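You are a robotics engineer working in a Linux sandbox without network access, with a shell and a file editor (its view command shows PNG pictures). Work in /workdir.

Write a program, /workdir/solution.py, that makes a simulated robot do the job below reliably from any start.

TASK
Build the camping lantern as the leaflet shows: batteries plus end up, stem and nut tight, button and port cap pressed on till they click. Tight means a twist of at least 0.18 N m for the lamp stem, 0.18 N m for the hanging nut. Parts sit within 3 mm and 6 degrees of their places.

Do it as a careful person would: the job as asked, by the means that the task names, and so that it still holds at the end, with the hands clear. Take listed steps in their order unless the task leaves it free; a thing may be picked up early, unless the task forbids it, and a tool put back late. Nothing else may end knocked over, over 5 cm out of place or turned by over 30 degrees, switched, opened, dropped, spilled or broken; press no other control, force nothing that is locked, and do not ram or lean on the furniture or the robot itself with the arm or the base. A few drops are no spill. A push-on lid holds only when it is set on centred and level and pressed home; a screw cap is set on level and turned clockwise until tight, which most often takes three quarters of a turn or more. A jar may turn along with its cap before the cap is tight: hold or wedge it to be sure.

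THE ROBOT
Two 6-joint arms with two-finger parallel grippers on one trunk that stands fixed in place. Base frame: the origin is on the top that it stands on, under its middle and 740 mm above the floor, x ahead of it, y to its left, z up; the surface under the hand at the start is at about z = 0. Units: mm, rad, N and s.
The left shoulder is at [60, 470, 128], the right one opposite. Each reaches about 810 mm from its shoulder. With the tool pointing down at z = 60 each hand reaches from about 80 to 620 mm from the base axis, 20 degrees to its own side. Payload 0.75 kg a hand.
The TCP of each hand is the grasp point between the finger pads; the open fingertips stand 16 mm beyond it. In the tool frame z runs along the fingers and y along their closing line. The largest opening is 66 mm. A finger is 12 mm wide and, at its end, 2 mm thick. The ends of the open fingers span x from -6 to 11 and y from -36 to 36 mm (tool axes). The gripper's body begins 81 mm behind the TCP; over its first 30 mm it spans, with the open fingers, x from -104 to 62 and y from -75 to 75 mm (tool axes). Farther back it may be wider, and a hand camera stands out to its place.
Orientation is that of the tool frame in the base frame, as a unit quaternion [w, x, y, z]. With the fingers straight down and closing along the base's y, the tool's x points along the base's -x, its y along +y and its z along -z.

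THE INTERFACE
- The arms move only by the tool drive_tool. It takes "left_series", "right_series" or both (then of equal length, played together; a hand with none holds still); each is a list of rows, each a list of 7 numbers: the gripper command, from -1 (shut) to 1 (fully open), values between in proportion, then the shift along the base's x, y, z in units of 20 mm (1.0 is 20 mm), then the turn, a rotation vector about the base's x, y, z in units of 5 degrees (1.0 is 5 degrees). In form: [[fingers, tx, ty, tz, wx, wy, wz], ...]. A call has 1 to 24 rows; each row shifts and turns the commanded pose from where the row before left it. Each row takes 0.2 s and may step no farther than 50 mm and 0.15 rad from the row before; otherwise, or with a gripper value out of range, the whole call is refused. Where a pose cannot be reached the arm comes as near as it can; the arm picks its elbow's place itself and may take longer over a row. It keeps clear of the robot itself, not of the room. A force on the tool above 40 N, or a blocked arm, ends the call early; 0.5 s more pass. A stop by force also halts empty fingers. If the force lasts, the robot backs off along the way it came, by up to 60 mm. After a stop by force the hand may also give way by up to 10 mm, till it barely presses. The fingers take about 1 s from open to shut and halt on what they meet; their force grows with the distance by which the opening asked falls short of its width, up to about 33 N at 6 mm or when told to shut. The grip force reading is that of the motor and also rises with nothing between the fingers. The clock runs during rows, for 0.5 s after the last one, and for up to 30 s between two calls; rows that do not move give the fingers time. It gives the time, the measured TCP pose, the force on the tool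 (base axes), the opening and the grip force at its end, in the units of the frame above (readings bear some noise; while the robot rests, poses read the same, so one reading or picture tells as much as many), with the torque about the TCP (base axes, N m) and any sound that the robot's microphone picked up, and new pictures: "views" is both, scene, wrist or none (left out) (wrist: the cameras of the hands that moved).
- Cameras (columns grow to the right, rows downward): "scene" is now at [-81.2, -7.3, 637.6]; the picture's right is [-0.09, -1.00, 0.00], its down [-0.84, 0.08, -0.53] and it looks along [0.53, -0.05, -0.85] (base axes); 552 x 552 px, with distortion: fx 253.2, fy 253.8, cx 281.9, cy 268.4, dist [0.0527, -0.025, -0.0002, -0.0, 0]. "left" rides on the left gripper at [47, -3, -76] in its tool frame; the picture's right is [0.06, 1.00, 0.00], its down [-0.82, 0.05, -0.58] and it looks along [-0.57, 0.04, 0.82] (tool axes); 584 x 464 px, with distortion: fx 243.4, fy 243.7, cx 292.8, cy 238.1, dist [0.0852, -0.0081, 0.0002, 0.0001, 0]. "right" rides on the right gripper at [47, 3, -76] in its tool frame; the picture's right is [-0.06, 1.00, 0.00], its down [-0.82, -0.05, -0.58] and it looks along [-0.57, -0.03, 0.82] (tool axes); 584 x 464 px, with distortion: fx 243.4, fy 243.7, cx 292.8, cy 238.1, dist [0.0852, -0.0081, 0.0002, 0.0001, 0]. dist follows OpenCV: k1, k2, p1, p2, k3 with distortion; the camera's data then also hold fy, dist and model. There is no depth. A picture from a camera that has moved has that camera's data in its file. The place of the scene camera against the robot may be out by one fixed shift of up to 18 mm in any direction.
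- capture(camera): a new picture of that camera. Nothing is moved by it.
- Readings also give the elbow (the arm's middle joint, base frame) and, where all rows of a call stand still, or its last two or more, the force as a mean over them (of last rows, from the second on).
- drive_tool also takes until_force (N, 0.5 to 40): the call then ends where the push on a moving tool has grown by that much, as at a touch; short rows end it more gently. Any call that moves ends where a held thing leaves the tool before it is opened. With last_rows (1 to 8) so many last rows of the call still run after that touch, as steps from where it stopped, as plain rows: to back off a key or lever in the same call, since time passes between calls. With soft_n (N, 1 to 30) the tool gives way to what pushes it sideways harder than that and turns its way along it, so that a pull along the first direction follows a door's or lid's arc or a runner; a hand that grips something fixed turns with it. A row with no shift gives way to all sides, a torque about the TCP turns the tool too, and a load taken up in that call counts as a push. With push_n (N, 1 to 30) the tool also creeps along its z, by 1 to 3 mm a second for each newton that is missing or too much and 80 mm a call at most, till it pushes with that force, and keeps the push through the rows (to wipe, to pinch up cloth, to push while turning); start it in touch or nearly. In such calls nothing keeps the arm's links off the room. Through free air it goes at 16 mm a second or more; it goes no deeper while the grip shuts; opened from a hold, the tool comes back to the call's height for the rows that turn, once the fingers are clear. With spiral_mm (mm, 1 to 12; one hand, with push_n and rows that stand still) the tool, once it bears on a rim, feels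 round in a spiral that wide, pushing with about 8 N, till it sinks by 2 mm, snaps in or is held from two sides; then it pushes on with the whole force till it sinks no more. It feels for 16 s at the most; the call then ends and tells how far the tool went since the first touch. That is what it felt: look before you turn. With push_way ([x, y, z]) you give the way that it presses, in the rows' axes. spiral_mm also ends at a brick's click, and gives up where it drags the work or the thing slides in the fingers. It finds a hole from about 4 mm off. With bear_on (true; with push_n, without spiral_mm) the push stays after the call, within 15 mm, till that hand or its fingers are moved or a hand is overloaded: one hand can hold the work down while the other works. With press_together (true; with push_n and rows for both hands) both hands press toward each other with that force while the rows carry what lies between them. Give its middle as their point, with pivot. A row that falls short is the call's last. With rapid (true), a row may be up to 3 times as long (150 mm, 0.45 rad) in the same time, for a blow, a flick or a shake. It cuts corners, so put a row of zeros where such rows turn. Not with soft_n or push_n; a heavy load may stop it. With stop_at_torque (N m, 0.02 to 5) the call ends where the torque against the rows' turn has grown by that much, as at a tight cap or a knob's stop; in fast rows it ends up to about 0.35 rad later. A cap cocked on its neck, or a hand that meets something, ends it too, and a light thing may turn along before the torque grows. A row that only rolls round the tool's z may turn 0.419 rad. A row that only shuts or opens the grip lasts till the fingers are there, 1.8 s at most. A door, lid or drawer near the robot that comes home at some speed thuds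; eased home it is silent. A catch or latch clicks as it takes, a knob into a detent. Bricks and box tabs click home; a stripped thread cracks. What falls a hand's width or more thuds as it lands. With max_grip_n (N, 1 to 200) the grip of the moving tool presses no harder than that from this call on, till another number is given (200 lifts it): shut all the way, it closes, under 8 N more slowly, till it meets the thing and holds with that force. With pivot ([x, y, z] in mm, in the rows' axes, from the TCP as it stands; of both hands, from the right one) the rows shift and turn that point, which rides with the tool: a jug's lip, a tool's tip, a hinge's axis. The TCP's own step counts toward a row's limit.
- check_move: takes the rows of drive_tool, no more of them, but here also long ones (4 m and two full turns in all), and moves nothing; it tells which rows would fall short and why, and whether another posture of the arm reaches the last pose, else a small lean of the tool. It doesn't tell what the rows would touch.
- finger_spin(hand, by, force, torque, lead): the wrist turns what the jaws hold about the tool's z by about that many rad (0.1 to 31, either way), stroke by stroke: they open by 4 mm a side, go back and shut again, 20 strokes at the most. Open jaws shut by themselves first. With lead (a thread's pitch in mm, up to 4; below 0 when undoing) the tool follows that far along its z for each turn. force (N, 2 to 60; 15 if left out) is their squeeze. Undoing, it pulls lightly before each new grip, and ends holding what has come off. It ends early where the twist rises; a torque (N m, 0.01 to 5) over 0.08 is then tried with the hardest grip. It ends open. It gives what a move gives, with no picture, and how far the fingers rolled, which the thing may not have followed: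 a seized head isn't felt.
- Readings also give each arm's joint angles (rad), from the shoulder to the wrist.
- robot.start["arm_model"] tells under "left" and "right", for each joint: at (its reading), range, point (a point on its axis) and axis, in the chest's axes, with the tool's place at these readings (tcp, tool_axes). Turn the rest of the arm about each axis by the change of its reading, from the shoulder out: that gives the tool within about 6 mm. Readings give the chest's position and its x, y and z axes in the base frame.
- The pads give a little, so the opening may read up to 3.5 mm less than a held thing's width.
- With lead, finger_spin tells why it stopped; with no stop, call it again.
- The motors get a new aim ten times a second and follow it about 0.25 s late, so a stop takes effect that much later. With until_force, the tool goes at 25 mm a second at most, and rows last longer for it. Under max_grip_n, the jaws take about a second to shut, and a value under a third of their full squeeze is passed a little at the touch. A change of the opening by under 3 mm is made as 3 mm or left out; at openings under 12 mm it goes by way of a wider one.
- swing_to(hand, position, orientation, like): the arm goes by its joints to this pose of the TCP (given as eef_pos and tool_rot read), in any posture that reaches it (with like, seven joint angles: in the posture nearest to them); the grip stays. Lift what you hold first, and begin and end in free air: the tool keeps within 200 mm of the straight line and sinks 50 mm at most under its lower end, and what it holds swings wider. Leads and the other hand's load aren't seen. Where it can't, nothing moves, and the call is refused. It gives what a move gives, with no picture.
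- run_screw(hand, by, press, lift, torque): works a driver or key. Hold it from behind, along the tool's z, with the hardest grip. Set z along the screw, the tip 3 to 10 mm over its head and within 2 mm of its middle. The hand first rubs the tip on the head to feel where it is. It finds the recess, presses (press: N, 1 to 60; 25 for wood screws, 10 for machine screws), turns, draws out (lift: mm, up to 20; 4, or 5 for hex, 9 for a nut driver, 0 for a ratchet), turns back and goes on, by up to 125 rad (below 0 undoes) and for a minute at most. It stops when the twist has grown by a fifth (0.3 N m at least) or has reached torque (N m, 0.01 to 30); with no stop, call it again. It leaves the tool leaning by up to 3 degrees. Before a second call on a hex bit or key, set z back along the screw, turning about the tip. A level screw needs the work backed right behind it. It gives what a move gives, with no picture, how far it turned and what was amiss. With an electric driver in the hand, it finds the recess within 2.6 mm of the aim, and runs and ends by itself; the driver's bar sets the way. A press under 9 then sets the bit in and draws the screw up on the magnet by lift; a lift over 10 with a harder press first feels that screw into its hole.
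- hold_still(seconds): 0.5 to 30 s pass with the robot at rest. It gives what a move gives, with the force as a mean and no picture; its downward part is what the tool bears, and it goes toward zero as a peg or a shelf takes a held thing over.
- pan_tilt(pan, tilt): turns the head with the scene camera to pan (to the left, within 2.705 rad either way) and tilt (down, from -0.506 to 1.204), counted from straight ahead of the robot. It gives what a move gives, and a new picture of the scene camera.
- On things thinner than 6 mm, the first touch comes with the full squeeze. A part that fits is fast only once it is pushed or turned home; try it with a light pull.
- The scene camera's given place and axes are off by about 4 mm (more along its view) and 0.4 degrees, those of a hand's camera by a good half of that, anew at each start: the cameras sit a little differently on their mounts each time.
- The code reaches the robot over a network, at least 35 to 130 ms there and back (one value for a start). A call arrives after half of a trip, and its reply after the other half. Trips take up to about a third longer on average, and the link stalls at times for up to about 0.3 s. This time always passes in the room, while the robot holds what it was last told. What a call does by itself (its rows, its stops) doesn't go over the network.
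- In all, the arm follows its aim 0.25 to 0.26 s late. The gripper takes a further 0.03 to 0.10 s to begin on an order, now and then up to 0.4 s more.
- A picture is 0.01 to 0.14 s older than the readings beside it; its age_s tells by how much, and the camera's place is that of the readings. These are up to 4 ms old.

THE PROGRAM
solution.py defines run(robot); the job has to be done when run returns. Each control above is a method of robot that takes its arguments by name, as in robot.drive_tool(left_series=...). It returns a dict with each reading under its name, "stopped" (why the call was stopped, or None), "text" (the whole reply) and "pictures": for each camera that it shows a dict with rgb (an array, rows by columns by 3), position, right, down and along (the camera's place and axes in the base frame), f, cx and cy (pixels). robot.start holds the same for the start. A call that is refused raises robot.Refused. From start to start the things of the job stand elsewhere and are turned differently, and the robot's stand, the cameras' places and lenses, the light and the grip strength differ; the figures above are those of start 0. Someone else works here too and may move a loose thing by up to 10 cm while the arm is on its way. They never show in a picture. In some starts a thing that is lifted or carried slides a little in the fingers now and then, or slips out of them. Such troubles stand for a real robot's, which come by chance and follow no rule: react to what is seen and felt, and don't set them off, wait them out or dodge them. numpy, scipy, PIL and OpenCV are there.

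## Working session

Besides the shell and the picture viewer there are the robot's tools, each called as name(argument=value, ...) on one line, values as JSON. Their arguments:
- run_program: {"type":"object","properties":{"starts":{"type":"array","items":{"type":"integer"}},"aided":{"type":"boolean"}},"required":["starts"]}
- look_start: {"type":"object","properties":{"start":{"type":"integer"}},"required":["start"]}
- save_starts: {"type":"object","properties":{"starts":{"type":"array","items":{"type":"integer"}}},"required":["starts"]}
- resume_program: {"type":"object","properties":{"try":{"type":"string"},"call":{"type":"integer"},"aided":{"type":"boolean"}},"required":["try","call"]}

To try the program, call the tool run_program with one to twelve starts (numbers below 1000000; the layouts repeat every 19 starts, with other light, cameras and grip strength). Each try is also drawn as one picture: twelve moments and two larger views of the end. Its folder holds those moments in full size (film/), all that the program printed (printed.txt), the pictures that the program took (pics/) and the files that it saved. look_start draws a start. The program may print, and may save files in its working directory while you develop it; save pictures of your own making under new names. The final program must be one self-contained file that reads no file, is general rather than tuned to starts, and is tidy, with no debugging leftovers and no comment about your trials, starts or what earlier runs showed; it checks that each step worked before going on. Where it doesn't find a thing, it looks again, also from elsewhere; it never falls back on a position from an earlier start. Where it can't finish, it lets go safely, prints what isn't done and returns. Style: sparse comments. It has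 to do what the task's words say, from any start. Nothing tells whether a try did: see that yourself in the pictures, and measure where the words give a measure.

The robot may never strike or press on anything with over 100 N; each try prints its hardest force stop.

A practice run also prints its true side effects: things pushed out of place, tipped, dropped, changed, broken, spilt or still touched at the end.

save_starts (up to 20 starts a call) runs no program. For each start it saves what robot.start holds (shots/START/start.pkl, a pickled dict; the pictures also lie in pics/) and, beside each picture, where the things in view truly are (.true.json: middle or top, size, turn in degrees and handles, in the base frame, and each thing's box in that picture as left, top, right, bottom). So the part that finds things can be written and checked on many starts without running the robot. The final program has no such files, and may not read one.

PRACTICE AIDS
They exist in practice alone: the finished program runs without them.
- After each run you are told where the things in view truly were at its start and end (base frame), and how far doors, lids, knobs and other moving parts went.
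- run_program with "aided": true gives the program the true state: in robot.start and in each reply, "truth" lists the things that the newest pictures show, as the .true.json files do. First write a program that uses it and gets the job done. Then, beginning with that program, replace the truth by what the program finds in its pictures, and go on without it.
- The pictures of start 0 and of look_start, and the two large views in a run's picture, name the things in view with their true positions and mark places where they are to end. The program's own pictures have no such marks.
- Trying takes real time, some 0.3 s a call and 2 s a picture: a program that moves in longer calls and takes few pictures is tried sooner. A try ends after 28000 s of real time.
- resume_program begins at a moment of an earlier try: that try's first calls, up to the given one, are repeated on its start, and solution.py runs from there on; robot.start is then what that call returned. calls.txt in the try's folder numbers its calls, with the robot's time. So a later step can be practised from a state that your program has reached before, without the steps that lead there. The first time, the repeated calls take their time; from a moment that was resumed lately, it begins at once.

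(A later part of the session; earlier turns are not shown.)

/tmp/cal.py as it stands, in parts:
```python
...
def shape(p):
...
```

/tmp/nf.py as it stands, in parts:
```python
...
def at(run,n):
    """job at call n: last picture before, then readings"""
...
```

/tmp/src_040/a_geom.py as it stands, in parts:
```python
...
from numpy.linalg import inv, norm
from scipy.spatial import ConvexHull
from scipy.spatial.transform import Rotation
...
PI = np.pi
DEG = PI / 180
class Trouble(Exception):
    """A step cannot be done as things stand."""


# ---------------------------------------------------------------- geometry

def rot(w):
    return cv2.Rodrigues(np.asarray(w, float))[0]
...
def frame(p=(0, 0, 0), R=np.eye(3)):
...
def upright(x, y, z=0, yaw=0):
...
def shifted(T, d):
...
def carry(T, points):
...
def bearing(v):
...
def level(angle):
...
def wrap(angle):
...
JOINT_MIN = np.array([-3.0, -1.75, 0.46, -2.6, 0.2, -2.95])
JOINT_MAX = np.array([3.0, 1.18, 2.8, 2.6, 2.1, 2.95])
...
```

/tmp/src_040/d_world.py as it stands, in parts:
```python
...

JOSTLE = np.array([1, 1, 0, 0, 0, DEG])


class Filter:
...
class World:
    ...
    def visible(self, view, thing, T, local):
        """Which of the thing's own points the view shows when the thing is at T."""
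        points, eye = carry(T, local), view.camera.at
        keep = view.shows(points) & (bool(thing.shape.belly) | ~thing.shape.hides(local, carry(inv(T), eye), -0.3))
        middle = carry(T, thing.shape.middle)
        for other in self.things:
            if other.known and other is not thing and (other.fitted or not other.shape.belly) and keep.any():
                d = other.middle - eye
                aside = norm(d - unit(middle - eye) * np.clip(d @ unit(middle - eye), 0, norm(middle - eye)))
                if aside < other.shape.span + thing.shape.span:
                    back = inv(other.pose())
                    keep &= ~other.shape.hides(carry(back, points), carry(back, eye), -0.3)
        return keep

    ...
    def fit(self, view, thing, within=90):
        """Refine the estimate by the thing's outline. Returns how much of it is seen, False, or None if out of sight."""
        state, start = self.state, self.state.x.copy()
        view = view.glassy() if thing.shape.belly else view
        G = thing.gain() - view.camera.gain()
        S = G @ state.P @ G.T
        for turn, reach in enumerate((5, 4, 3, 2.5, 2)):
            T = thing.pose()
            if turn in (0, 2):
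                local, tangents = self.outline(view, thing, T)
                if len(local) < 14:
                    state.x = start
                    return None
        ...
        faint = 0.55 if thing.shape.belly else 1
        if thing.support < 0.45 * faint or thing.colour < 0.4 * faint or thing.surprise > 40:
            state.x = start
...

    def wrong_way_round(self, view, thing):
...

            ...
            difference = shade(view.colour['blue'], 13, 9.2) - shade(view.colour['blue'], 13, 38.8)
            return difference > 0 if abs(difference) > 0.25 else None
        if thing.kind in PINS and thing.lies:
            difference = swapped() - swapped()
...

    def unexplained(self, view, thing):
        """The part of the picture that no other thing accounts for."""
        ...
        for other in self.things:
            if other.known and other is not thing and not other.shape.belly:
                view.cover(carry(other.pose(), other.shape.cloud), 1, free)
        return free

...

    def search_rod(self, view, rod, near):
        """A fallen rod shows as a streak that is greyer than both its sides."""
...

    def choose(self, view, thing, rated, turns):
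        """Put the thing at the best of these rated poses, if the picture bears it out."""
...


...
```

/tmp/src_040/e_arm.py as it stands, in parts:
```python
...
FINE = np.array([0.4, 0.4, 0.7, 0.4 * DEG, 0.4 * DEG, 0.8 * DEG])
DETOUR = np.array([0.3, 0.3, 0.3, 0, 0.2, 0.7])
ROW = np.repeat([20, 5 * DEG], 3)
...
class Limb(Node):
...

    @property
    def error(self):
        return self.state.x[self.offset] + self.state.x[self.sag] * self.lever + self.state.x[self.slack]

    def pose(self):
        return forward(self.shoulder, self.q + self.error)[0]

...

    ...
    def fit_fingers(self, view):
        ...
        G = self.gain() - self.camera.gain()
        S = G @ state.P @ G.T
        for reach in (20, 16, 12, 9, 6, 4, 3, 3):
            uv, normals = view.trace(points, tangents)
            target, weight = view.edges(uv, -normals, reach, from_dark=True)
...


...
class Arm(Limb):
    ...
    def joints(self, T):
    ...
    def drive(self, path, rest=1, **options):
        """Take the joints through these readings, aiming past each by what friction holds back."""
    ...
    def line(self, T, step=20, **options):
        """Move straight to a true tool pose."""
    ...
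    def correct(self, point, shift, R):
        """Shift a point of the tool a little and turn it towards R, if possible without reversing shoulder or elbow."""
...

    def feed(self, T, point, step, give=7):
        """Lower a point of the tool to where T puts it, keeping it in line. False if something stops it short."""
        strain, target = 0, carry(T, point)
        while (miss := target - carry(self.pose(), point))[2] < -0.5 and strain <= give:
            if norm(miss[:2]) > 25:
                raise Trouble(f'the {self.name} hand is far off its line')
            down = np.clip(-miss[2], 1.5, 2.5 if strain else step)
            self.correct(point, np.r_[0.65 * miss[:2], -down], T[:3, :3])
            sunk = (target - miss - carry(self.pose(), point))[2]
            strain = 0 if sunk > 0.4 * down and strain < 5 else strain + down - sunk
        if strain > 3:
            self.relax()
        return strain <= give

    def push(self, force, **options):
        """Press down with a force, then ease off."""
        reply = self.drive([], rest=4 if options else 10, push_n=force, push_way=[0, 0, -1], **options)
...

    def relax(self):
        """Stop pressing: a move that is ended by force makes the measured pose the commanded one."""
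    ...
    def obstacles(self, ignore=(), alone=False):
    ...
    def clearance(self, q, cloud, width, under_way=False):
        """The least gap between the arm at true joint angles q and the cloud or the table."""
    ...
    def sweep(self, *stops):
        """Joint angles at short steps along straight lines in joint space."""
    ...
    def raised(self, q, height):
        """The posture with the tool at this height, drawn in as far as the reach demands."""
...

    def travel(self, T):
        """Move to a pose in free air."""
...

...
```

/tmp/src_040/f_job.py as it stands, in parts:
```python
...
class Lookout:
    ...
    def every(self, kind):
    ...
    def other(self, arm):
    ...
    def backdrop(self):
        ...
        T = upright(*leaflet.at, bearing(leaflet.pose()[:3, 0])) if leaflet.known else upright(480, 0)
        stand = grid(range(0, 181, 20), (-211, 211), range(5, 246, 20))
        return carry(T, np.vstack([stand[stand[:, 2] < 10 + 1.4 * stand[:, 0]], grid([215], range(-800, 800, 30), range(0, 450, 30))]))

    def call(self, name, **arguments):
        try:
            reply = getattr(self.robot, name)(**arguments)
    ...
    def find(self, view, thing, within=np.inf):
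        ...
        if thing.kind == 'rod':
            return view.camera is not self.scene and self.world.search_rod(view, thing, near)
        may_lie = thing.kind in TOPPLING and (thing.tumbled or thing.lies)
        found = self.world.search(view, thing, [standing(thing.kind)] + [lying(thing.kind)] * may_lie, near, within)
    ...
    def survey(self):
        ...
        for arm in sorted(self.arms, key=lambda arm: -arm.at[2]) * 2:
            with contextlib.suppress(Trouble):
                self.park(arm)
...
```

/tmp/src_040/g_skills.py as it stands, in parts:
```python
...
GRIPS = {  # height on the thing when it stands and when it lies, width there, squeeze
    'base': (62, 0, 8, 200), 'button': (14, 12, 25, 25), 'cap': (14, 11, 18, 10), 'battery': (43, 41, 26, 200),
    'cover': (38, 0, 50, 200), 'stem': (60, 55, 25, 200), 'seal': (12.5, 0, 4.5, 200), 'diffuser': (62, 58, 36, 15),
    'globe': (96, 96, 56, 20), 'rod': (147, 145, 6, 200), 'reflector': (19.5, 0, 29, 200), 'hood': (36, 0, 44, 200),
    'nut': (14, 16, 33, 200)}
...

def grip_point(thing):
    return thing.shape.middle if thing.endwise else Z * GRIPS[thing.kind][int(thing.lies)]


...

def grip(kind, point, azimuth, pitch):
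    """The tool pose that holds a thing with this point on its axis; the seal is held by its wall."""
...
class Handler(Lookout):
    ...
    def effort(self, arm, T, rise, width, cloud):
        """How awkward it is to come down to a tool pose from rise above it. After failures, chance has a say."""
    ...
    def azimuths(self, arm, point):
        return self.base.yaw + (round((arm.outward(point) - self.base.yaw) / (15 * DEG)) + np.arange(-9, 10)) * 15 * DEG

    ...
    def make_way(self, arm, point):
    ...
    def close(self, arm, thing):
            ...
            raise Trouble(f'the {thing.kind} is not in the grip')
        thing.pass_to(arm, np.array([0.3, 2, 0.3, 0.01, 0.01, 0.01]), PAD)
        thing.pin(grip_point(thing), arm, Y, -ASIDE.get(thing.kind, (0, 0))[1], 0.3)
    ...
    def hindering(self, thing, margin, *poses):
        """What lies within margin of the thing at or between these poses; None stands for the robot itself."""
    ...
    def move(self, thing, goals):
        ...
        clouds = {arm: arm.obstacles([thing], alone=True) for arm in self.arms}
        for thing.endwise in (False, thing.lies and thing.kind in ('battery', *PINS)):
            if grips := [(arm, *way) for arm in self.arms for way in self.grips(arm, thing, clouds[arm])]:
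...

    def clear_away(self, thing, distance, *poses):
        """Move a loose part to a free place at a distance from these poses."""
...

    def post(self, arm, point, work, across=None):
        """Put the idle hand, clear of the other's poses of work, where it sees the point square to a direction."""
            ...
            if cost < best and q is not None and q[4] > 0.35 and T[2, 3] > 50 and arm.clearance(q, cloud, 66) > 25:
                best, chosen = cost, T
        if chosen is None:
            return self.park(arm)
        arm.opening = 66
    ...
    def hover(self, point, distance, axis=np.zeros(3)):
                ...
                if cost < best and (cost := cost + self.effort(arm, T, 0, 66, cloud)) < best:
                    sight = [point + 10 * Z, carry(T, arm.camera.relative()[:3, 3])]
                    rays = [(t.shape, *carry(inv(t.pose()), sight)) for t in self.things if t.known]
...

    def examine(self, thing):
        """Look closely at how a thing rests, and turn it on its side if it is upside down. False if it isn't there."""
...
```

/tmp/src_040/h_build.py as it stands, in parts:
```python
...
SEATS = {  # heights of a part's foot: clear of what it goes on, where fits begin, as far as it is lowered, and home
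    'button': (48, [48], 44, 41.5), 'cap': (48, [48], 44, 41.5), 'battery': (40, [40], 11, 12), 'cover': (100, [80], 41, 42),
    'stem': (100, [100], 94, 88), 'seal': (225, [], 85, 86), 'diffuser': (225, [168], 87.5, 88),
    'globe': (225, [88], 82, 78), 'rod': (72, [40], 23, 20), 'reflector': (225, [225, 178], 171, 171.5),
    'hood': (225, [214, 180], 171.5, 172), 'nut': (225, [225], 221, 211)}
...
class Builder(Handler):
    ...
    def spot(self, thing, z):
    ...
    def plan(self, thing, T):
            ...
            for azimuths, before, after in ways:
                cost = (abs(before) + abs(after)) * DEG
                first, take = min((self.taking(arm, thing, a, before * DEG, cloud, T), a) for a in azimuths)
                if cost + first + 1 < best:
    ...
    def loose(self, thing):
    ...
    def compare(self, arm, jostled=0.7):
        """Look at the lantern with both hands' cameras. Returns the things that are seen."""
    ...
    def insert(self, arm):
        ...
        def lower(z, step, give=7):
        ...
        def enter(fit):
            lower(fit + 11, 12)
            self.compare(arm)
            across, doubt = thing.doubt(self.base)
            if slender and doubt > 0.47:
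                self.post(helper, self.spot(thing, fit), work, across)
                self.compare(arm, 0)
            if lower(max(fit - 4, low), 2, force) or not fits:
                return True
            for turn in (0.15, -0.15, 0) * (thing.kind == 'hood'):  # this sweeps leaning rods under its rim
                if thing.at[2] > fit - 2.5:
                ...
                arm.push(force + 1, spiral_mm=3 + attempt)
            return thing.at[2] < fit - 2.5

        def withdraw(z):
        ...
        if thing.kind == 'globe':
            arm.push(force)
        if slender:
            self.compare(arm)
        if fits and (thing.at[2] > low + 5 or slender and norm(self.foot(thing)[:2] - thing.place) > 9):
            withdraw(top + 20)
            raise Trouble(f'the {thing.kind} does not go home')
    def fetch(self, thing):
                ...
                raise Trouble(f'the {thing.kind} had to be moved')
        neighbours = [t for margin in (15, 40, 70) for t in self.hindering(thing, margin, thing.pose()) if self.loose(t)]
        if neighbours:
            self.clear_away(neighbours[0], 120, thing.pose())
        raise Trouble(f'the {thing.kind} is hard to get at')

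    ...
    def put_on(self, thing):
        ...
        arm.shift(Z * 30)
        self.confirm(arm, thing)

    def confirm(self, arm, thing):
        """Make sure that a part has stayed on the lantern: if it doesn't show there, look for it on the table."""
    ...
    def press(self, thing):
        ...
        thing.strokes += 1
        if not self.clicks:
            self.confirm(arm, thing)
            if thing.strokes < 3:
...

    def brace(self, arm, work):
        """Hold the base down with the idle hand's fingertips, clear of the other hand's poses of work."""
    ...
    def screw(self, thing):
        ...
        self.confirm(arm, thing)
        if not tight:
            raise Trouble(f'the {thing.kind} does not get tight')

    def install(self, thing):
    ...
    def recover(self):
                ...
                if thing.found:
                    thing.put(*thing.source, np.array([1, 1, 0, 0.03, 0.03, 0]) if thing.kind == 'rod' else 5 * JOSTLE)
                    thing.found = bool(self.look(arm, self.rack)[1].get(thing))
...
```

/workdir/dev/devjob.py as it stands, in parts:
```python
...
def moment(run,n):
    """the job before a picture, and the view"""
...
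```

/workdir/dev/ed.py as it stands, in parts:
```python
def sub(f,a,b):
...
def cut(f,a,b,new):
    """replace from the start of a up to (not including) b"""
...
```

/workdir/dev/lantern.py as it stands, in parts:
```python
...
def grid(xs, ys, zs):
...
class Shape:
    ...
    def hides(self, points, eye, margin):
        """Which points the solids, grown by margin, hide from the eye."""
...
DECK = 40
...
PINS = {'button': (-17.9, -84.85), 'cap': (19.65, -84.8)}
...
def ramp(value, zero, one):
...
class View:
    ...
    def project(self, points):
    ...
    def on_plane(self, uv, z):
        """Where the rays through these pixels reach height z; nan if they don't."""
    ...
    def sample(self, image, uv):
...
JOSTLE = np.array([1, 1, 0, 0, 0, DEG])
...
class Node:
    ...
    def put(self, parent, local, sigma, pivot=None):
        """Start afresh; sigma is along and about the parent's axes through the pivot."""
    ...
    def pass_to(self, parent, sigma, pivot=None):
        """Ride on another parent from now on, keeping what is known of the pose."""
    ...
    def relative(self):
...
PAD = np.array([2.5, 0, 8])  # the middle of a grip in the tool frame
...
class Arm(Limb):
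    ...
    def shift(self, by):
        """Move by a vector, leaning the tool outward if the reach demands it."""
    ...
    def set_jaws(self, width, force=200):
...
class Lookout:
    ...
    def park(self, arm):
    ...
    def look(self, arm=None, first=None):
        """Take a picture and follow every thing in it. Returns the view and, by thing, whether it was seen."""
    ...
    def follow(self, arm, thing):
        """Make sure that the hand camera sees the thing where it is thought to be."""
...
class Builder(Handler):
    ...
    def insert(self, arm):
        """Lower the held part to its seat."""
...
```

```bash
cd /workdir/dev; cat /tmp/gl.py; python /tmp/gl.py | cut -c1-260; cat mv.py lg.py; grep -n -A6 "pick . globe" ../runs/040_start108/log.txt | cut -c1-400 | head -30
```

```text
import sys; sys.path.insert(0,'/workdir/dev')
from devjob import *
from mv import moves
import re
for d in sorted(glob.glob('/workdir/runs/040_*')+glob.glob('/workdir/runs/039_*')):
    run=d.split('/')[-1]; M=moves(run)
    ns=[n for n,name,k,r in M if k.get('push_n')==27]
    if not ns: continue
    n=ns[-1]; pics=sorted(int(f[-8:-4]) for f in glob.glob(d+'/st/*.pkl')); f=max(p for p in pics if p<n)
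    j,arm=moment(run,f); j.look(arm); g=j.one('globe'); a=g.parent; o=[]
    for m,name,k,r in M:
        if f<m<=n+1:
            for x in j.arms: x.read(r)
            if m in(n-1,n): o.append(carry(inv(j.base.pose()),carry(g.pose(),Z*96)).round(1))
    # free fit of the seal afterwards
    f=[p for p in pics if p>n][1]; j,arm=moment(run,f); s=j.one('seal'); s.put(j.base,upright(0,0,70.5),np.array([.5,.5,2.5,.05,.05,0])); v,seen=j.look(arm,j.base)
    print(run[:3],run[9:],*o,'seal z %.1f tilt %.1f'%(s.at[2],lean(s.pose())/DEG),seen.get(s))
039 104 [  3.   -0.9 175.9] [ -2.9   0.1 174.2] seal z 69.2 tilt 1.9 0.7326822
039 106 [ -0.6   0.3 176. ] [  1.2   4.  175.3] seal z 70.4 tilt 1.7 0.8950597
039 21 [ -0.6  -0.3 177.1] [ -1.3   1.9 176.4] seal z 70.1 tilt 2.0 0.9352845
039 25 [  0.9  -0.1 178.4] [  5.3  -0.2 176.6] seal z 70.1 tilt 2.4 0.7775802
039 26 [ -1.9  -0.6 175.2] [  2.3  -0.9 174.3] seal z 70.4 tilt 2.2 0.73797387
039 29 [ -3.5  -0.6 176.6] [-12.5  -0.6 178.2] seal z 70.8 tilt 2.0 0.91341984
039 30 [ -0.2   2.8 176.3] [ -6.4   4.  175.8] seal z 71.2 tilt 2.8 0.71030295
039 33 [  2.3   0.4 178.5] [ -5.5  -1.  175.2] seal z 70.5 tilt 1.5 0.71045065
039 34 [  2.   -2.3 176.3] [  6.2  -8.8 177.9] seal z 70.5 tilt 1.6 0.72937167
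039 46 [ -0.5  -0.7 175. ] [  3.2   2.6 175.4] seal z 70.5 tilt 0.5 0.47786874
040 108 [ -0.9  -0.5 178.6] [  4.7  -6.5 175.9] seal z 70.3 tilt 3.3 0.57005477
040 109 [ -0.9   0.  178.3] [ -6.9   3.6 177.7] seal z 71.4 tilt 1.7 0.8377714
040 110 [  0.8  -4.5 177.2] [  2.7 -11.8 177.5] seal z 71.0 tilt 2.7 0.79170066
040 23 [ -0.2   0.3 174.9] [ -3.9   0.9 176.3] seal z 69.8 tilt 1.4 0.8536374
040 37 [ -0.7   1.4 178.5] [ -4.1   8.2 175.9] seal z 72.0 tilt 4.4 0.666256
040 40 [ -1.4  -0.  175.8] [ -6.6   1.8 175.2] seal z 71.1 tilt 2.1 0.70636255
040 45 [  0.1   0.4 174.3] [  5.1  -1.5 175.6] seal z 69.0 tilt 1.6 0.7988152
040 48 [ -1.8  -1.2 175.9] [ -9.4  -0.6 177.3] seal z 70.5 tilt 1.7 0.8071001
040 65 [ -0.1  -2.3 178.1] [  1.3   0.7 175.4] seal z 69.2 tilt 1.4 0.7240825
"""mv.py RUN a b : the moves"""
from dbg import *
def moves(run):
    f=open(glob.glob(f'/workdir/runs/{run}/moves.pkl')[0],'rb'); out=[]
    while 1:
        try: out.append(pickle.load(f))
        except EOFError: return out
if __name__=='__main__':
  for n,name,k,r in moves(sys.argv[1]):
    if int(sys.argv[2])<=n<=int(sys.argv[3]):
        for h in ('left','right'):
            if h+'_series' in k or k.get('hand')==h:
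                rows=np.array(k.get(h+'_series',[[0]*7]))
                print(n,name[:6],h[0],'t%.0f'%r['t'],len(rows),'j%.2f'%rows[-1,0],(rows[:,1:4].sum(0)*20).round(1),{a:b for a,b in k.items() if 'series' not in a and a!='hand'} or '',r[h+'_eef_pos'],'w',r[h+'_width'],'g',r[h+'_finger_force'],'F',r[h+'_ft_force'],*(['T',r[h+'_torque']] if len(sys.argv)>4 else []),(r['stopped'] or '')[:60],r.get('heard') or '')
"""lg.py RUN a b [width]: log lines between call numbers"""
import sys,glob,re
f=glob.glob(f'/workdir/runs/{sys.argv[1]}/log.txt')[0]; a,b=int(sys.argv[2]),int(sys.argv[3]); w=int(sys.argv[4]) if len(sys.argv)>4 else 400; n=0
for l in open(f):
    l=re.sub(r"\s*\d+ \w+ truth: .*","",l); l=re.sub(r"truth: .*","",l); l=re.sub(r"\d+ drive_tool stopped.*changed by as.*","~",l)
    m=re.search(r'(?:^|\s)(\d+) [a-z]',l)
    if m: n=int(m[1])
    l=re.sub(r'\s+',' ',l.replace('(array(','').replace(' ,',',')).strip()
    if a<=n<=b and l and not re.match(r'\d+ (post|park|release|approach|brace)[ a-z]*$',l): print(l if len(l)<w else l[:w//3]+' ... '+l[-2*w//3:])
682:780 pick r globe -38 40
683-  782 look r  
684-  784 look r  
685-  788 look r  
686-  793 look r   (array([-533.5,  -64.4,   53.2]), 0.2, 0.27926043, 57.0)
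687:793 pick r globe -38 40 w57.0
688-
689-793 post l  
690-795 post l 
691-  798 look r   (array([ -1.5,  -0.4, 247.3]), 1.1, 0.37088916, 57.0)
692-  799 look l base:0.61,2 cove:0.65,2 !butt !glob (array([ -1.9,  -0.2, 247.3]), 1.1, False, 57.0)
693-(0.7 -0.3 233.4 F9)(0.5 -0.1 218.5 F8)(0.3 0.3 208.1 F8)(-0.5 0.2 196.0 F6)(-0.8 0.8 184.7 F6)(-0.4 0.9 172.9 F5)(0.4 1.6 159.9 F4)(-0.1 0.5 149.1 F4)(-1.1 1.2 137.4 F3)(0.2 -0.1 127.3 F4)(0.4 0.6 116.5 F2)(0.4 0.2 108.6 F4)(-0.4 1.2 98.1 F4)  813 look r !base:0.71,0 cove:0.46,1 !diff !seal !butt !cap (array([ 1.2, -3.4, 96.8]), 1.3, 0.4189652, 57.0)
```

```bash
cd /workdir/dev; cat /tmp/r.py; python /tmp/r.py | cut -c1-200 | head -70
```

```text
import sys; sys.path.insert(0,'/workdir/dev')
from devjob import *
import re
for d in sorted(glob.glob('/workdir/runs/040_*')):
    run=d.split('/')[-1]; t=open(d+'/log.txt').read()
    for m in re.finditer(r'(\d+) pick (\w) rod (-?\d+) (-?\d+) w(.*?)(release|TROUBLE)',t,re.S):
        o=[]
        for n,c in re.findall(r'(\d+) look ([lr])',m[5])[:6]:
            j,arm=moment(run,int(n)); w=j.arms[m[2]=='r']; rod=w.load; f0=j.foot(rod); v=j.picture(arm); k=len(j.world.outline(v,rod,rod.pose())[0])
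            if f0[2]<45: break
            v,seen=j.look(arm,j.base); o.append('%s%d:%.1f%s'%('o' if arm is w else 'H',k,norm((j.foot(rod)-f0)[:2]),'' if seen.get(rod) else '!'))
        print(run[9:],m[1],'p',m[4],*o,'| looks',len(re.findall('look',m[5])),m[6][0])
108 865 p 0 | looks 0 T
109 893 p 10 o33:1.9 H100:4.6 o25:0.9 H103:0.6 o26:1.1 H69:2.1 | looks 8 r
109 952 p 0 o37:6.0 H73:0.2 o36:1.6 H79:0.8 | looks 6 r
109 1039 p 0 o37:6.9 H79:0.5 o35:0.6 H77:0.4 | looks 6 r
109 1180 p 10 | looks 0 T
110 922 p 0 o35:5.8 H74:0.2 o19:1.6 H91:1.2 o19:0.4 H105:1.5 | looks 8 r
110 1012 p 10 o44:7.8 H98:0.2 o24:2.2 H106:1.0 o22:1.1 H34:1.5 | looks 8 r
110 1073 p 0 o36:6.0 H92:0.1 o19:1.3 H104:0.1 o18:0.5 H9:0.0! | looks 8 r
110 1153 p -20 o14:1.0! H50:3.2 o12:0.5! H28:7.0 o11:0.0! H30:0.8 | looks 26 T
110 1326 p -10 o32:4.3 H67:1.9 o32:1.7 H35:1.7! o30:0.7 H35:0.1! | looks 26 r
23 739 p 20 o42:2.1 H88:0.9 o28:1.2 H89:0.4 o21:0.4 H107:3.5 | looks 8 r
23 799 p 10 o45:1.2 H89:0.0 o45:0.6 H90:0.1 | looks 6 r
23 916 p 10 o49:8.2 H74:0.0 o46:0.7 H78:0.1 | looks 6 r
23 1025 p 20 o41:1.2 H18:0.9 o24:0.9 H35:0.1! o25:0.7 H32:2.1 | looks 8 r
37 778 p 0 o36:5.2 H91:1.3 o21:1.0 H90:1.5 o20:0.7 H40:0.8 | looks 8 r
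37 852 p 0 o36:2.2 H72:0.2 o39:0.2 H60:0.2 | looks 6 r
37 976 p 0 o40:7.2 H79:0.1 o39:0.2 H78:0.1 | looks 6 r
37 1053 p 10 o33:2.8 H99:4.0 o25:1.3 H103:2.4 o25:1.2 H95:0.5 | looks 8 r
40 752 p 20 o44:1.6 H89:6.2 o24:0.6 H89:0.6 o25:0.8 H112:1.9 | looks 8 r
40 807 p 10 o53:6.2 H81:0.2 o50:0.6 H78:0.2 | looks 6 r
40 858 p 10 o48:7.3 H80:0.4 o49:0.7 H77:0.3 | looks 6 r
40 912 p 20 o43:2.0 H102:1.3 o28:0.6 H104:0.9 | looks 4 T
45 831 p 10 o48:8.7 H60:0.1 o47:0.6 H52:0.2 | looks 6 r
45 904 p 0 o36:9.0 H40:0.1 o16:0.1 H90:0.9 o16:0.7 H103:1.9 | looks 8 r
45 963 p 10 o40:3.2 H100:2.6 o24:1.0 H102:1.2 o16:0.8 H89:0.5 | looks 8 r
45 1022 p 0 o39:6.0 H80:0.3 o19:0.6 H78:0.9 o19:0.6 H5:0.0! | looks 8 r
48 751 p 10 o43:7.9 H88:0.6 o27:0.9 H90:1.2 o26:1.2 H94:0.3 | looks 8 r
48 841 p 0 o37:5.8 H0:0.4! o19:1.3 H30:1.6 o19:0.6 H0:0.5! | looks 8 r
48 951 p 0 o36:7.4 H78:0.8 o34:0.8 H79:0.2 | looks 6 r
48 1007 p 0 o36:6.9 H67:0.1 o20:1.2 H43:0.9 | looks 6 r
65 819 p 10 o50:7.2 H68:0.0 o48:0.5 H65:0.0 | looks 6 r
65 872 p 0 o40:7.0 H89:0.5 o38:0.5 H88:0.3 | looks 6 r
65 984 p 20 o46:2.4 H87:0.4 o28:1.1 H80:1.7 o28:0.8 H104:0.1 | looks 8 r
65 1045 p 20 o41:1.9 H80:1.2 o29:0.9 H78:0.9 | looks 6 r
```

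```bash
cd /workdir/dev; cat > /tmp/e1.py <<'EOF'
import sys; sys.path.insert(0,'/workdir/dev')
from ed import *
sub('a_geom.py','''    """A step cannot be done as things stand."""
''','''    """A step cannot be done as things stand."""


class NoWay(Trouble):
    """An arm finds no free way to a pose."""
''')
# ---- travel
sub('e_arm.py','DETOUR = np.array([0.3, 0.3, 0.3, 0, 0.2, 0.7])','DETOUR = np.array([0.3, 0.3, 0.3, 0.4, 0.2, 0.7])')
cut('e_arm.py','    def travel(self, T):',None,'''    def detour(self, start, goal, free):
        """A free path between two postures, found by growing a random tree from each; None if they don't meet."""
        def grow(tree, target):
            branch = min(tree, key=lambda b: norm((b[-1] - target) / DETOUR))
            for q in itertools.takewhile(free, self.sweep(branch[-1], target)):
                tree.append(branch := branch + [q])
            return branch
        trees, chance = ([[start]], [[goal]]), self.job.chance
        hubs = [self.raised(start, 300), self.raised(goal, 300), self.joints(self.home)]
        scattered = chance.normal(chance.dirichlet((1, 1, 1), 120) @ hubs, DETOUR)
        for i, target in enumerate([*hubs, *scattered.clip(JOINT_MIN + DETOUR, JOINT_MAX - DETOUR)]):
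            a = grow(trees[i % 2], target)
            b = grow(trees[1 - i % 2], a[-1])
            if np.allclose(a[-1], b[-1]):
                return b + a[::-1] if i % 2 else a + b[::-1]

    def travel(self, T):
        """Move to a pose in free air."""
        now, goal, cloud = self.q + self.error, self.joints(T), self.obstacles()
        if goal is None:
            raise NoWay('a pose is out of reach')

        def gap(q):
            return self.clearance(q, cloud, self.width if self.load else self.opening, True)
        rising = (self.raised(now, self.at[2] + rise) for rise in range(20, 101, 20))
        start = max([now, *itertools.takewhile(lambda q: gap(q) > min(gap(now), 4) - 1, rising)], key=lambda q: min(gap(q), 15))
        wanted, best, chosen = min(25, 0.8 * gap(start), 0.8 * gap(goal)), 2, None
        for height in (0, 120, 170, 220, 270, 320, 370):
            path = self.sweep(start, self.raised(start, height), self.raised(goal, height), goal)
            if not (chosen and best >= wanted) and all(gap(q) > best for q in path):
                best, chosen = min(map(gap, path)), path
        for margin in wanted * np.array([1, 0.6, 0.3]):
            if margin > best and (path := self.detour(start, goal, lambda q: gap(q) >= margin)):
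                best, chosen = margin, path
        if chosen is None:
            raise NoWay(f'the {self.name} arm finds no free way')
        self.drive([q - self.error for q in self.sweep(now, start)[:-1] + chosen])


''')
# ---- feed
cut('e_arm.py','    def feed(self, T, point, step, give=7):','    def push(self','''    def feed(self, T, point, step, give=7):
        """Lower a point of the tool to where T puts it, keeping it in line. False if something stops it short."""
        strain, target, forces = 0, carry(T, point), []
        while (miss := target - carry(self.pose(), point))[2] < -0.5 and strain <= give:
            if norm(miss[:2]) > 25:
                raise Trouble(f'the {self.name} hand is far off its line')
            down = np.clip(-miss[2], 1.5, 2.5 if strain else step)
            forces.append(self.correct(point, np.r_[0.65 * miss[:2], -down], T[:3, :3])[self.name + '_ft_force'][2])
            sunk = (target - miss - carry(self.pose(), point))[2]
            strain = 0 if sunk > 0.4 * down and strain < 5 else strain + down - sunk
            strain = max(strain, forces[-1] - min(forces) - 15)
        if strain > 3:
            self.relax()
        return strain <= give

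''')
sub('f_job.py','with contextlib.suppress(Trouble):','with contextlib.suppress(NoWay):')
cut('f_job.py','        stand = grid(','\n    def call','''        stand = grid(range(0, 181, 20), (-170, 170), range(5, 246, 20))
        wall = grid([215], range(-800, 800, 30), range(0, 450, 30))
        return carry(T, np.vstack([stand[stand[:, 2] < 10 + 1.4 * stand[:, 0]], wall]))
''')
# ---- fit
sub('d_world.py','''        if thing.support < 0.45 * faint or thing.colour < 0.4 * faint or thing.surprise > 40:''',
'''        if thing.support < (0.45 * faint if thing.colour > 0.4 * faint else 0.65) or thing.surprise > 40:''')
sub('d_world.py','''            return difference > 0 if abs(difference) > 0.25 else None
''','''            return None if thing.lies and not abs(difference) > 0.25 else difference > 0.25
''')
sub('d_world.py','''            if other.known and other is not thing and not other.shape.belly:
''','''            if (other.fitted or other.known and other is not thing) and not other.shape.belly:
''')
sub('d_world.py','''carry(back, eye), -0.3)
        return keep''','''carry(back, eye), 2 if thing.held else -0.3)
        return keep''')
sub('d_world.py','''    @property
    def lies(self):''','''    @property
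    def held(self):
        return hasattr(self.parent, 'load')

    @property
    def lies(self):''')
sub('d_world.py','''        S = G @ state.P @ G.T
        for turn, reach''','''        S = G @ state.P @ G.T
        least = 40 if thing.kind == 'rod' and thing.held and view.camera.parent is not thing.parent else 14
        for turn, reach''')
sub('d_world.py','''                if len(local) < 14:
                    state.x = start''','''                if len(local) < least:
                    state.x = start''')
EOF
python /tmp/e1.py; cd /workdir; python build.py; cd dev; time python /tmp/nf.py; grep -n "parent not in self.arms\|parent in self.arms" ../src/*.py; python lg.py 040_start110 1195 1240 500
```

```text
1926 lines
left start [-1.78 -0.01  1.73  0.88  1.17 -1.41] [112.  37. 255.] [(17.3, 'arm'), (44.2, 'back'), (44.2, 'base')] 
  goal [-1.05  0.04  2.32 -1.56  0.44  0.4 ] [189.  72.  85.] [(30.6, 'cover'), (36.0, 'base'), (39.8, 'battery')]
path 56
0.4s
right start [ 1.74  0.17  1.91 -1.23  1.03  1.88] [145. -15. 167.] [(30.3, 'arm'), (30.3, 'back'), (30.3, 'base')] 
  goal [ 0.83  0.3   1.94  1.19  0.79 -0.3 ] [275. -42.  85.] [(30.2, 'cover'), (36.3, 'base'), (39.4, 'battery')]
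path 58
0.3s
right start [ 1.85 -0.01  1.92 -0.95  1.12  1.63] [ 94. -57. 204.] [(24.2, 'arm'), (24.2, 'back'), (24.2, 'base')] 
  goal [0.86 0.17 2.13 1.24 0.78 2.74] [224. -74.  85.] [(30.2, 'cover'), (36.4, 'base'), (39.7, 'battery')]
path 95
0.6s
left start [-1.3   0.6   0.79 -0.28  1.59  0.95] [155. -67. 207.] [(4.3, 'cover'), (8.2, 'globe'), (14.0, 'base')] 
  goal [ 0.12 -0.32  1.67  0.    1.79 -0.  ] [312. 500. 298.] [(60.0, 'arm'), (60.0, 'back'), (60.0, 'base')]
path 45
0.2s
right start [ 0.74  0.16  2.34  1.43  1.02 -2.39] [ 192. -123.   76.] [(21.5, 'arm'), (28.8, 'base'), (29.3, 'cover')] 
  goal [-0.12 -0.32  1.67  0.    1.79  0.  ] [ 312. -500.  298.] [(60.0, 'arm'), (60.0, 'back'), (60.0, 'base')]
path 24
0.1s
[102.6  -8.7  16.4]
right start [-0.12 -0.32  1.65  0.01  1.8   0.  ] [ 314. -499.  301.] [(60.0, 'arm'), (60.0, 'back'), (60.0, 'base')] 
  goal [ 1.6   0.17  1.95 -0.32  0.65  0.68] [ 86. -29.  76.] [(3.7, 'arm'), (3.7, 'back'), (3.7, 'base')]
the right arm finds no free way
0.8s
../src/h_build.py:188:        if thing.parent not in self.arms:
../src/h_build.py:316:        if not self.one('battery').fitted and thing.parent not in self.arms:
(0.8 -3.2 53.4 F3)(-0.6 -0.9 50.8 F3)(0.3 0.7 48.5 F4)(-0.1 0.9 47.9 F2)(-0.2 0.5 46.6 F4)(-1.0 0.9 46.3 F5)(-1.5 0.9 46.3 F8)(-1.3 1.4 46.0 F8)(-1.5 2.4 46.0 F8)~ 1202 look l base:0.71,0 [ 42.2, -40., 59.3]), 0.3, None, 4.6)
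1203 look r base:0.65,0 !rod [ 42.2, -40., 59.3]), 0.3, False, 4.6)
(-0.5 0.1 53.2 F-5)(-0.8 -0.3 51.9 F0)(0.3 -0.2 50.0 F-2) 1207 look l base:0.87,0 [ 38.6, -38.5, 49.9]), 0.5, None, 4.6)
1208 look r base:0.66,0 [ 41.7, -52.1, 59.6]), 0.8, 0.87498003, 4.6)
1211 look l base:0.88,0 !rod [ 41.6, -52., 59.6]), 0.8, False, 4.6)
1212 look r base:0.70,1 cove:0.56,0 stem:0.77,0 !rod [ 41.6, -52., 59.6]), 0.8, False, 4.6)
(2.8 -7.7 58.3 F1)(1.5 -1.3 56.1 F2)(1.0 0.2 54.1 F0)(0.0 -0.2 53.4 F3)(0.3 0.9 51.0 F-0)(0.2 0.7 49.8 F0)(1.0 0.7 46.5 F-1)(0.8 0.7 46.0 F0)(1.4 0.3 43.1 F6)(0.6 0.7 42.9 F9)(-0.8 2.4 42.5 F12)(-1.6 3.1 42.2 F15)(-1.4 2.8 42.3 F15)~ 1228 look l base:0.91,0 !rod [ 37.9, -35.8, 60.3]), 0.5, False, 4.6)
1229 look r base:0.71,0 cove:0.53,0 stem:0.63,0 [ 39.7, -35.3, 62.7]), 1.3, 0.8908132, 4.6)
(-1.2 2.1 55.1 F3)(-1.9 2.6 53.8 F2)(-1.9 2.8 53.8 F4)(-1.7 2.7 53.8 F8)~ 1235 look l base:0.96,0 !rod [ 36.7, -35.8, 53.4]), 1.2, False, 4.6)
1236 look r base:0.70,0 cove:0.53,0 stem:0.74,0 [ 38.1, -37.1, 53.4]), 0.5, 0.6403752, 4.6)
1239 look l base:0.96,3 !rod [ 39.7, -37.3, 53.4]), 0.4, False, 4.6)
1240 look r base:0.68,0 !rod [ 39.7, -37.3, 53.4]), 0.4, False, 4.6)
real	0m7.226s
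user	0m7.354s
sys	0m0.068s
```

```bash
cd /workdir/dev; cat > /tmp/e2.py <<'EOF'
import sys; sys.path.insert(0,'/workdir/dev')
from ed import *
G='g_skills.py'; H='h_build.py'
cut(G,'''

def grip_point(thing):''','def grip(kind','''
LENGTHS = {'battery': 50, 'button': 18, 'cap': 16, 'nut': 46}  # of what can be gripped by its ends


def grip_point(thing):
    return Z * (LENGTHS[thing.kind] / 2 if thing.endwise else GRIPS[thing.kind][int(thing.lies)])


def grip_width(thing):
    return LENGTHS[thing.kind] if thing.endwise else GRIPS[thing.kind][2]


'''[1:])
sub(G,"thing.kind in ('battery', *PINS))","thing.kind in LENGTHS)")
sub(G,"np.arange(-9, 10)","np.arange(-11, 12)")
sub(G,'''        thing.pass_to(arm, np.array([0.3''','''        if thing.lies:  # the jaws turn it square
            turn, point = wrap(4 * (bearing(arm.pose()[:3, 1]) - thing.yaw)) / 4, grip_point(thing)
            thing.local = thing.local @ frame(point, rot(thing.local[2, :3] * turn)) @ frame(-point)
        thing.pass_to(arm, np.array([0.3''')
sub(G,'''    def post(self''','''    def screened(self, arm, T, point, margin):
        """Whether a thing hides the point from the camera of the arm at T."""
        sight = [point, carry(T, arm.camera.relative()[:3, 3])]
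        rays = [(t.shape, *carry(inv(t.pose()), sight)) for t in self.things if t.known and not t.held]
        return any(shape.hides(p[None], eye, margin)[0] for shape, p, eye in rays)

    def post(self''')
sub(G,'''> 25:
                best, chosen = cost, T
''','''> 25:
                if (cost := cost + 60 * self.screened(arm, T, point + 15 * Z, 3)) < best:
                    best, chosen = cost, T
''')
cut(G,'''                    sight = [point + 10''','    def examine','''                    if (cost := cost + 5 * self.screened(arm, T, point + 10 * Z, 8)) < best:
                        best, chosen = cost, (arm, T)
        if chosen:
            arm, T = chosen
            arm.opening = 66
            with contextlib.suppress(NoWay):
                self.park(self.other(arm))
                arm.travel(T)
                return self.look(arm)[0]

''')
sub(G,'''    def clear_away(self''','''    def shove(self, thing, distance=45):
        """Push a thing that no hand can grip into the open with the shut fingertips. False if there is no way."""
        own, middle = carry(thing.pose(), thing.shape.cloud), thing.middle * (1, 1, 0)
        clouds = {arm: arm.obstacles([thing], alone=True) for arm in self.arms}
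        around = cKDTree(clouds[self.arms[0]])

        def room(way):
            gaps = [around.query(own + way * d)[0].min() for d in np.linspace(0, distance, 6)]
            return np.minimum(gaps, 30).sum() - norm(middle + way * distance - 300 * X) - 999 * (min(gaps) < min(gaps[0] - 3, 10))
        for way in sorted(level(np.arange(0, 360, 15) * DEG), key=room, reverse=True)[:15]:
            start, end = middle + way * (((own - middle) @ way).min() + np.array([[-18], [distance - 8]]))
            ways = [(self.effort(arm, grip(None, start, a, p), 50, 0, np.vstack([clouds[arm], own])) + abs(p), arm, a, p)
                    for arm in self.arms for a in self.azimuths(arm, middle)[1::2] for p in np.radians([0, 25, 50, -25, -45])]
            cost, arm, azimuth, pitch = min(((cost + self.effort(arm, grip(None, end, a, p), 50, 0, clouds[arm]), arm, a, p)
                                             for cost, arm, a, p in ways), key=lambda way: way[0])
            if cost < np.inf and room(way) > -999:
                break
        else:
            return False

        def at(point, rise):
            return shifted(grip(None, point + (thing.middle - middle) * (1, 1, 0), azimuth, pitch), Z * rise)
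        self.make_way(arm, middle)
        arm.opening = 20
        arm.travel(at(start, 70))
        self.follow(arm, thing)
        arm.set_jaws(0)
        arm.feed(at(start, -1), PAD, 15)
        thing.tumbled = True
        arm.line(at(end, 0), step=3)
        arm.shift(Z * 70 - 5 * way)
        thing.put(None, shifted(thing.pose(), way * distance), 10 * JOSTLE)
        return True

    def clear_away(self''')
sub('a_geom.py','import ConvexHull','import ConvexHull, cKDTree')
sub(H,'''        neighbours = [t for margin in (15, 40, 70) for t in self.hindering(thing, margin, thing.pose()) if self.loose(t)]
        if neighbours:
            self.clear_away(neighbours[0], 120, thing.pose())
''','''        neighbours = [t for margin in (15, 40, 70) for t in self.hindering(thing, margin, thing.pose()) if self.loose(t)]
        if not (neighbours and self.clear_away(neighbours[0], 120, thing.pose())) and self.loose(thing):
            self.shove(thing)
''')
sub(H,"if thing.parent not in self.arms:\n            self.fetch","if not thing.held:\n            self.fetch")
sub(H,"and thing.parent not in self.arms:","and not thing.held:")
sub(H,'''                cost = (abs(before) + abs(after)) * DEG
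''','''                cost = (abs(before) + abs(after) + 8 * (thing.kind == 'rod') * max(10 - after, 0)) * DEG
''')
cut(H,'''            lower(fit + 11, 12)''','''            if lower(max''','''            lower(fit + 11, 12)
            if fit == first:
                self.compare(arm)
            across, doubt = thing.doubt(self.base)
            if slender and doubt > 0.47:
                with contextlib.suppress(NoWay):
                    self.post(helper, self.spot(thing, fit), work, across)
                    self.compare(arm, 0)
''')
sub(H,'''            return thing.at[2] < fit - 2.5
''','''            return fit - 2.5 > thing.at[2] > DECK * (thing.kind in PINS)  # a cap that seems lower has slid in the fingers
''')
sub(H,'''            arm.push(force)
''','''            arm.push(force)
            for aside in (0, *4 * level(np.arange(4) * PI / 2), 0, 0):  # rocking it levels the seal
                arm.line(at(thing.at[2]), push_n=force - 4, push_way=[0, 0, -1])
            arm.relax()
''')
cut(H,'''        if not self.clicks:
''','''    def brace''','''        if self.clicks:
            return thing.put(self.base, upright(*thing.place, SEATS[thing.kind][3]), np.array([0.4, 0.4, 0.7, 0.01, 0.01, 0]))
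        self.confirm(arm, thing)
        if thing.strokes < 3:
            raise Trouble(f'the {thing.kind} did not click')
        print(f'The {thing.kind} was pressed three times, but no click was heard.')

''')
sub(H,'''        self.confirm(arm, thing)
        if not tight:
''','''        if not tight:
            self.confirm(arm, thing)
''')
EOF
python /tmp/e2.py; cd /workdir; python build.py; sed -n 1,22p src/g_skills.py; cd dev; python - <<'EOF'
import glob,re,numpy as np
R=[]
for f in glob.glob('/workdir/runs/040_*/log.txt'):
    for l in open(f):
        for m in re.finditer(r'(?:\([-\d. ]+F-?\d+\))+(~?)',l):
            v=np.array([[float(x) for x in g] for g in re.findall(r'\((\S+) (\S+) (\S+) F(-?\d+)\)',m[0])])
            R.append(((v[:,3]-np.minimum.accumulate(v[:,3])).max(),m[1],v[-1,2]))
print(len(R),sorted(R)[::-1][:40])
EOF
```

```text
1976 lines
# ---------------------------------------------------------------- handling

GRIPS = {  # height on the thing when it stands and when it lies, width there, squeeze
    'base': (62, 0, 8, 200), 'button': (14, 12, 25, 25), 'cap': (14, 11, 18, 10), 'battery': (43, 41, 26, 200),
    'cover': (38, 0, 50, 200), 'stem': (60, 55, 25, 200), 'seal': (12.5, 0, 4.5, 200), 'diffuser': (62, 58, 36, 15),
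    'globe': (96, 96, 56, 20), 'rod': (147, 145, 6, 200), 'reflector': (19.5, 0, 29, 200), 'hood': (36, 0, 44, 200),
    'nut': (14, 16, 33, 200)}
ASIDE = {'stem': (1.8, 0, 0), 'nut': (1.8, 0, 0), 'seal': (3, 27.8, 0)}
LENGTHS = {'battery': 50, 'button': 18, 'cap': 16, 'nut': 46}  # of what can be gripped by its ends


def grip_point(thing):
    return Z * (LENGTHS[thing.kind] / 2 if thing.endwise else GRIPS[thing.kind][int(thing.lies)])


def grip_width(thing):
    return LENGTHS[thing.kind] if thing.endwise else GRIPS[thing.kind][2]


def grip(kind, point, azimuth, pitch):
    """The tool pose that holds a thing with this point on its axis; the seal is held by its wall."""
    return tool_at(np.maximum(point, (-np.inf, -np.inf, 10)) + heading(azimuth) @ ASIDE.get(kind, (0, 0, 0)), azimuth, pitch)
435 [(np.float64(20.0), '~', np.float64(88.6)), (np.float64(20.0), '~', np.float64(13.2)), (np.float64(19.0), '~', np.float64(12.1)), (np.float64(18.0), '~', np.float64(87.2)), (np.float64(18.0), '~', np.float64(83.4)), (np.float64(18.0), '~', np.float64(41.8)), (np.float64(17.0), '~', np.float64(83.9)), (np.float64(17.0), '~', np.float64(41.8)), (np.float64(17.0), '~', np.float64(40.1)), (np.float64(17.0), '~', np.float64(13.0)), (np.float64(17.0), '~', np.float64(12.3)), (np.float64(17.0), '~', np.float64(12.0)), (np.float64(16.0), '~', np.float64(101.6)), (np.float64(16.0), '~', np.float64(99.1)), (np.float64(16.0), '~', np.float64(42.3)), (np.float64(16.0), '~', np.float64(42.2)), (np.float64(16.0), '~', np.float64(41.7)), (np.float64(16.0), '~', np.float64(41.7)), (np.float64(16.0), '~', np.float64(12.5)), (np.float64(16.0), '~', np.float64(11.7)), (np.float64(16.0), '~', np.float64(11.6)), (np.float64(15.0), '~', np.float64(185.1)), (np.float64(15.0), '~', np.float64(87.5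)), (np.float64(15.0), '~', np.float64(41.7)), (np.float64(15.0), '~', np.float64(12.7)), (np.float64(15.0), '~', np.float64(12.5)), (np.float64(15.0), '~', np.float64(12.5)), (np.float64(15.0), '~', np.float64(12.0)), (np.float64(15.0), '~', np.float64(11.7)), (np.float64(15.0), '~', np.float64(11.5)), (np.float64(14.0), '~', np.float64(214.5)), (np.float64(14.0), '~', np.float64(178.1)), (np.float64(14.0), '~', np.float64(172.1)), (np.float64(14.0), '~', np.float64(88.0)), (np.float64(14.0), '~', np.float64(84.2)), (np.float64(14.0), '~', np.float64(82.5)), (np.float64(14.0), '~', np.float64(12.4)), (np.float64(14.0), '~', np.float64(12.3)), (np.float64(14.0), '~', np.float64(12.2)), (np.float64(14.0), '~', np.float64(12.1))]
```

```bash
cd /workdir/dev; cat > /tmp/e3.py <<'EOF'
import sys; sys.path.insert(0,'/workdir/dev')
from ed import *
cut('d_world.py','    def search_rod(','    def choose','''    def search_rod(self, view, rod):
        """A fallen rod shows as a streak that is greyer than both its sides."""
        streaks, steps, free = [], np.arange(-320, 320, 2), self.unexplained(view, rod)
        before, centre = (rod.parent, rod.relative()), np.nan_to_num(view.on_plane(view.centre, 3)[0])
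        for yaw in np.arange(0, 180, 3) * DEG:
            spots = carry(upright(*centre, yaw), grid(steps, steps, [0])).reshape(len(steps), -1, 3)
            uv = view.project(spots)
            haze = view.sample(view.haze, uv)
            ridge = ramp(haze - cv2.dilate(haze, np.uint8([[1, 0, 0, 0, 0, 0, 0, 0, 1]])), 0.08, 0.22)
            on_table = cv2.blur(view.sample(view.colour['wood'] * (view.haze < -0.4) * (view.feature[..., 0] > 70), uv), (31, 31))
            streak = cv2.blur(ridge * view.sample(free, uv) * (on_table > 0.35), (2, 80), borderType=cv2.BORDER_CONSTANT)
            streaks.append((streak.max(), frame(spots[streak == streak.max()][0], rot(Z * yaw) @ rot(Y * PI / 2))))
        for score, T in sorted(streaks, key=lambda streak: -streak[0])[:6]:
            rod.put(None, T @ frame(-80 * Z), np.array([4, 4, 2, 0.02, 0.02, 0.04]), T[:3, 3])
            if score > 0.4 and self.fit(view, rod, within=3):
                return True
        rod.put(*before, WOBBLE)
        return False

''')
sub('d_world.py','JOSTLE = np.array([1, 1, 0, 0, 0, DEG])\n','JOSTLE = np.array([1, 1, 0, 0, 0, DEG])\nWOBBLE = np.array([1, 1, 0, 0.03, 0.03, 0])\n')
sub('h_build.py',"np.array([1, 1, 0, 0.03, 0.03, 0]) if","WOBBLE if")
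sub('f_job.py','''            return view.camera is not self.scene and self.world.search_rod(view, thing, near)
''','''            if view.camera is not self.scene:
                thing.found = bool(thing.parent and self.world.fit(view, thing)) or self.world.search_rod(view, thing)
            return thing.found
''')
EOF
python /tmp/e3.py; cd /workdir; python build.py; cd dev; python lg.py 040_start108 860 930 200; cat > /tmp/t1.py <<'EOF'
import sys; sys.path.insert(0,'/workdir/dev')
from devjob import *
for f in sorted(glob.glob('/workdir/runs/040_start108/st/*.pkl')):
    n=int(f[-8:-4])
    if 870<n<935:
        j,arm=moment('040_start108',n)
        if not arm: continue
        rod=[t for t in j.every('rod') if not t.found]
        if not rod: continue
        rod=rod[0]; v=j.look(arm)[0]; t0=time.time(); print(n,v.on_plane(v.centre,3).round(),j.find(v,rod),rod.middle.round(),round(time.time()-t0,1))
EOF
python /tmp/t1.py
```

```text
1980 lines
860 look l rod:0.77,1 leaf:0.93,1
865 look l rod:0.84,1 !leaf:0.51,0 !base:0.43,1 [ 186.6, -245.3, 63.8]), 2.0, 0.8372975, 4.8)
865 pick l rod -9 0 w4.8
865 TEST DROP rod
868 drive_tool heard: thud
870 install rod TROUBLE test drop
874 look l rack:0.65,0 !rod:0.27,5
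875 install rod
875 survey
877 look s leaf:0.86,0 base:0.82,0 hood:0.75,0 !cove !cap
877 survey
877 hunt rod
879 look l base:0.68,0 rack:0.64,1
881 look l base:0.77,1 !cove:0.43,0 rack:0.60,0
883 look l rack:0.70,0
886 look l leaf:0.86,1
888 look l rack:0.75,1
891 look l base:0.79,0 cove:0.53,0 rack:0.63,0
895 look l rod:0.82,0
899 look r base:0.80,0
901 look r
903 look r hood:0.84,1 stem:0.85,0
905 look r hood:0.78,1 refl:0.84,1
907 look r nut:0.61,1
909 look r hood:0.77,0
909 hunt rod TROUBLE the rod is nowhere to be seen
909 install rod TROUBLE the rod is nowhere to be seen
909 install rod
909 survey
911 look s leaf:0.86,0 base:0.84,0 hood:0.77,0 !cove !seal !cap
911 survey
911 hunt rod
913 look l !leaf:0.31,10
915 look l !leaf:0.27,3
917 look l leaf:0.89,3 base:0.54,0
920 look l rack:0.70,1
922 look l base:0.80,2 !cove:0.33,0 rack:0.60,0
925 look r
929 look l
879 [[550. 302.   3.]] True [351. 340.   2.] 0.6
881 [[465.  94.   3.]] False [708. 393.   3.] 0.6
883 [[489. 442.   3.]] True [296. 343.   2.] 0.6
886 [[672.  99.   3.]] False [708. 393.   3.] 0.7
888 [[700. 408.   3.]] False [708. 393.   3.] 0.6
891 [[191.  31.   3.]] False [708. 393.   3.] 0.6
895 [[191. 315.   3.]] True [297. 343.   3.] 0.6
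899 [[434. -69.   3.]] False [708. 393.   3.] 0.6
901 [[ 763. -110.    3.]] False [708. 393.   3.] 0.6
903 [[160. -34.   3.]] False [708. 393.   3.] 0.6
905 [[ 481. -485.    3.]] True [ 706. -768.    2.] 0.6
907 [[ 692. -449.    3.]] True [ 600. -776.    3.] 0.6
909 [[ 236. -482.    3.]] False [708. 393.   3.] 0.6
913 [[895. 391.   3.]] False [708. 393.   3.] 0.6
915 [[674. 553.   3.]] False [708. 393.   3.] 0.6
917 [[694.  78.   3.]] False [708. 393.   3.] 0.6
920 [[489. 444.   3.]] True [295. 343.   2.] 0.6
922 [[444. 109.   3.]] False [708. 393.   3.] 0.6
925 [[ 756. -110.    3.]] False [708. 393.   3.] 0.6
929 [[114. 299.   3.]] False [708. 393.   3.] 0.6
932 [[112.  29.   3.]] False [708. 393.   3.] 0.6
```

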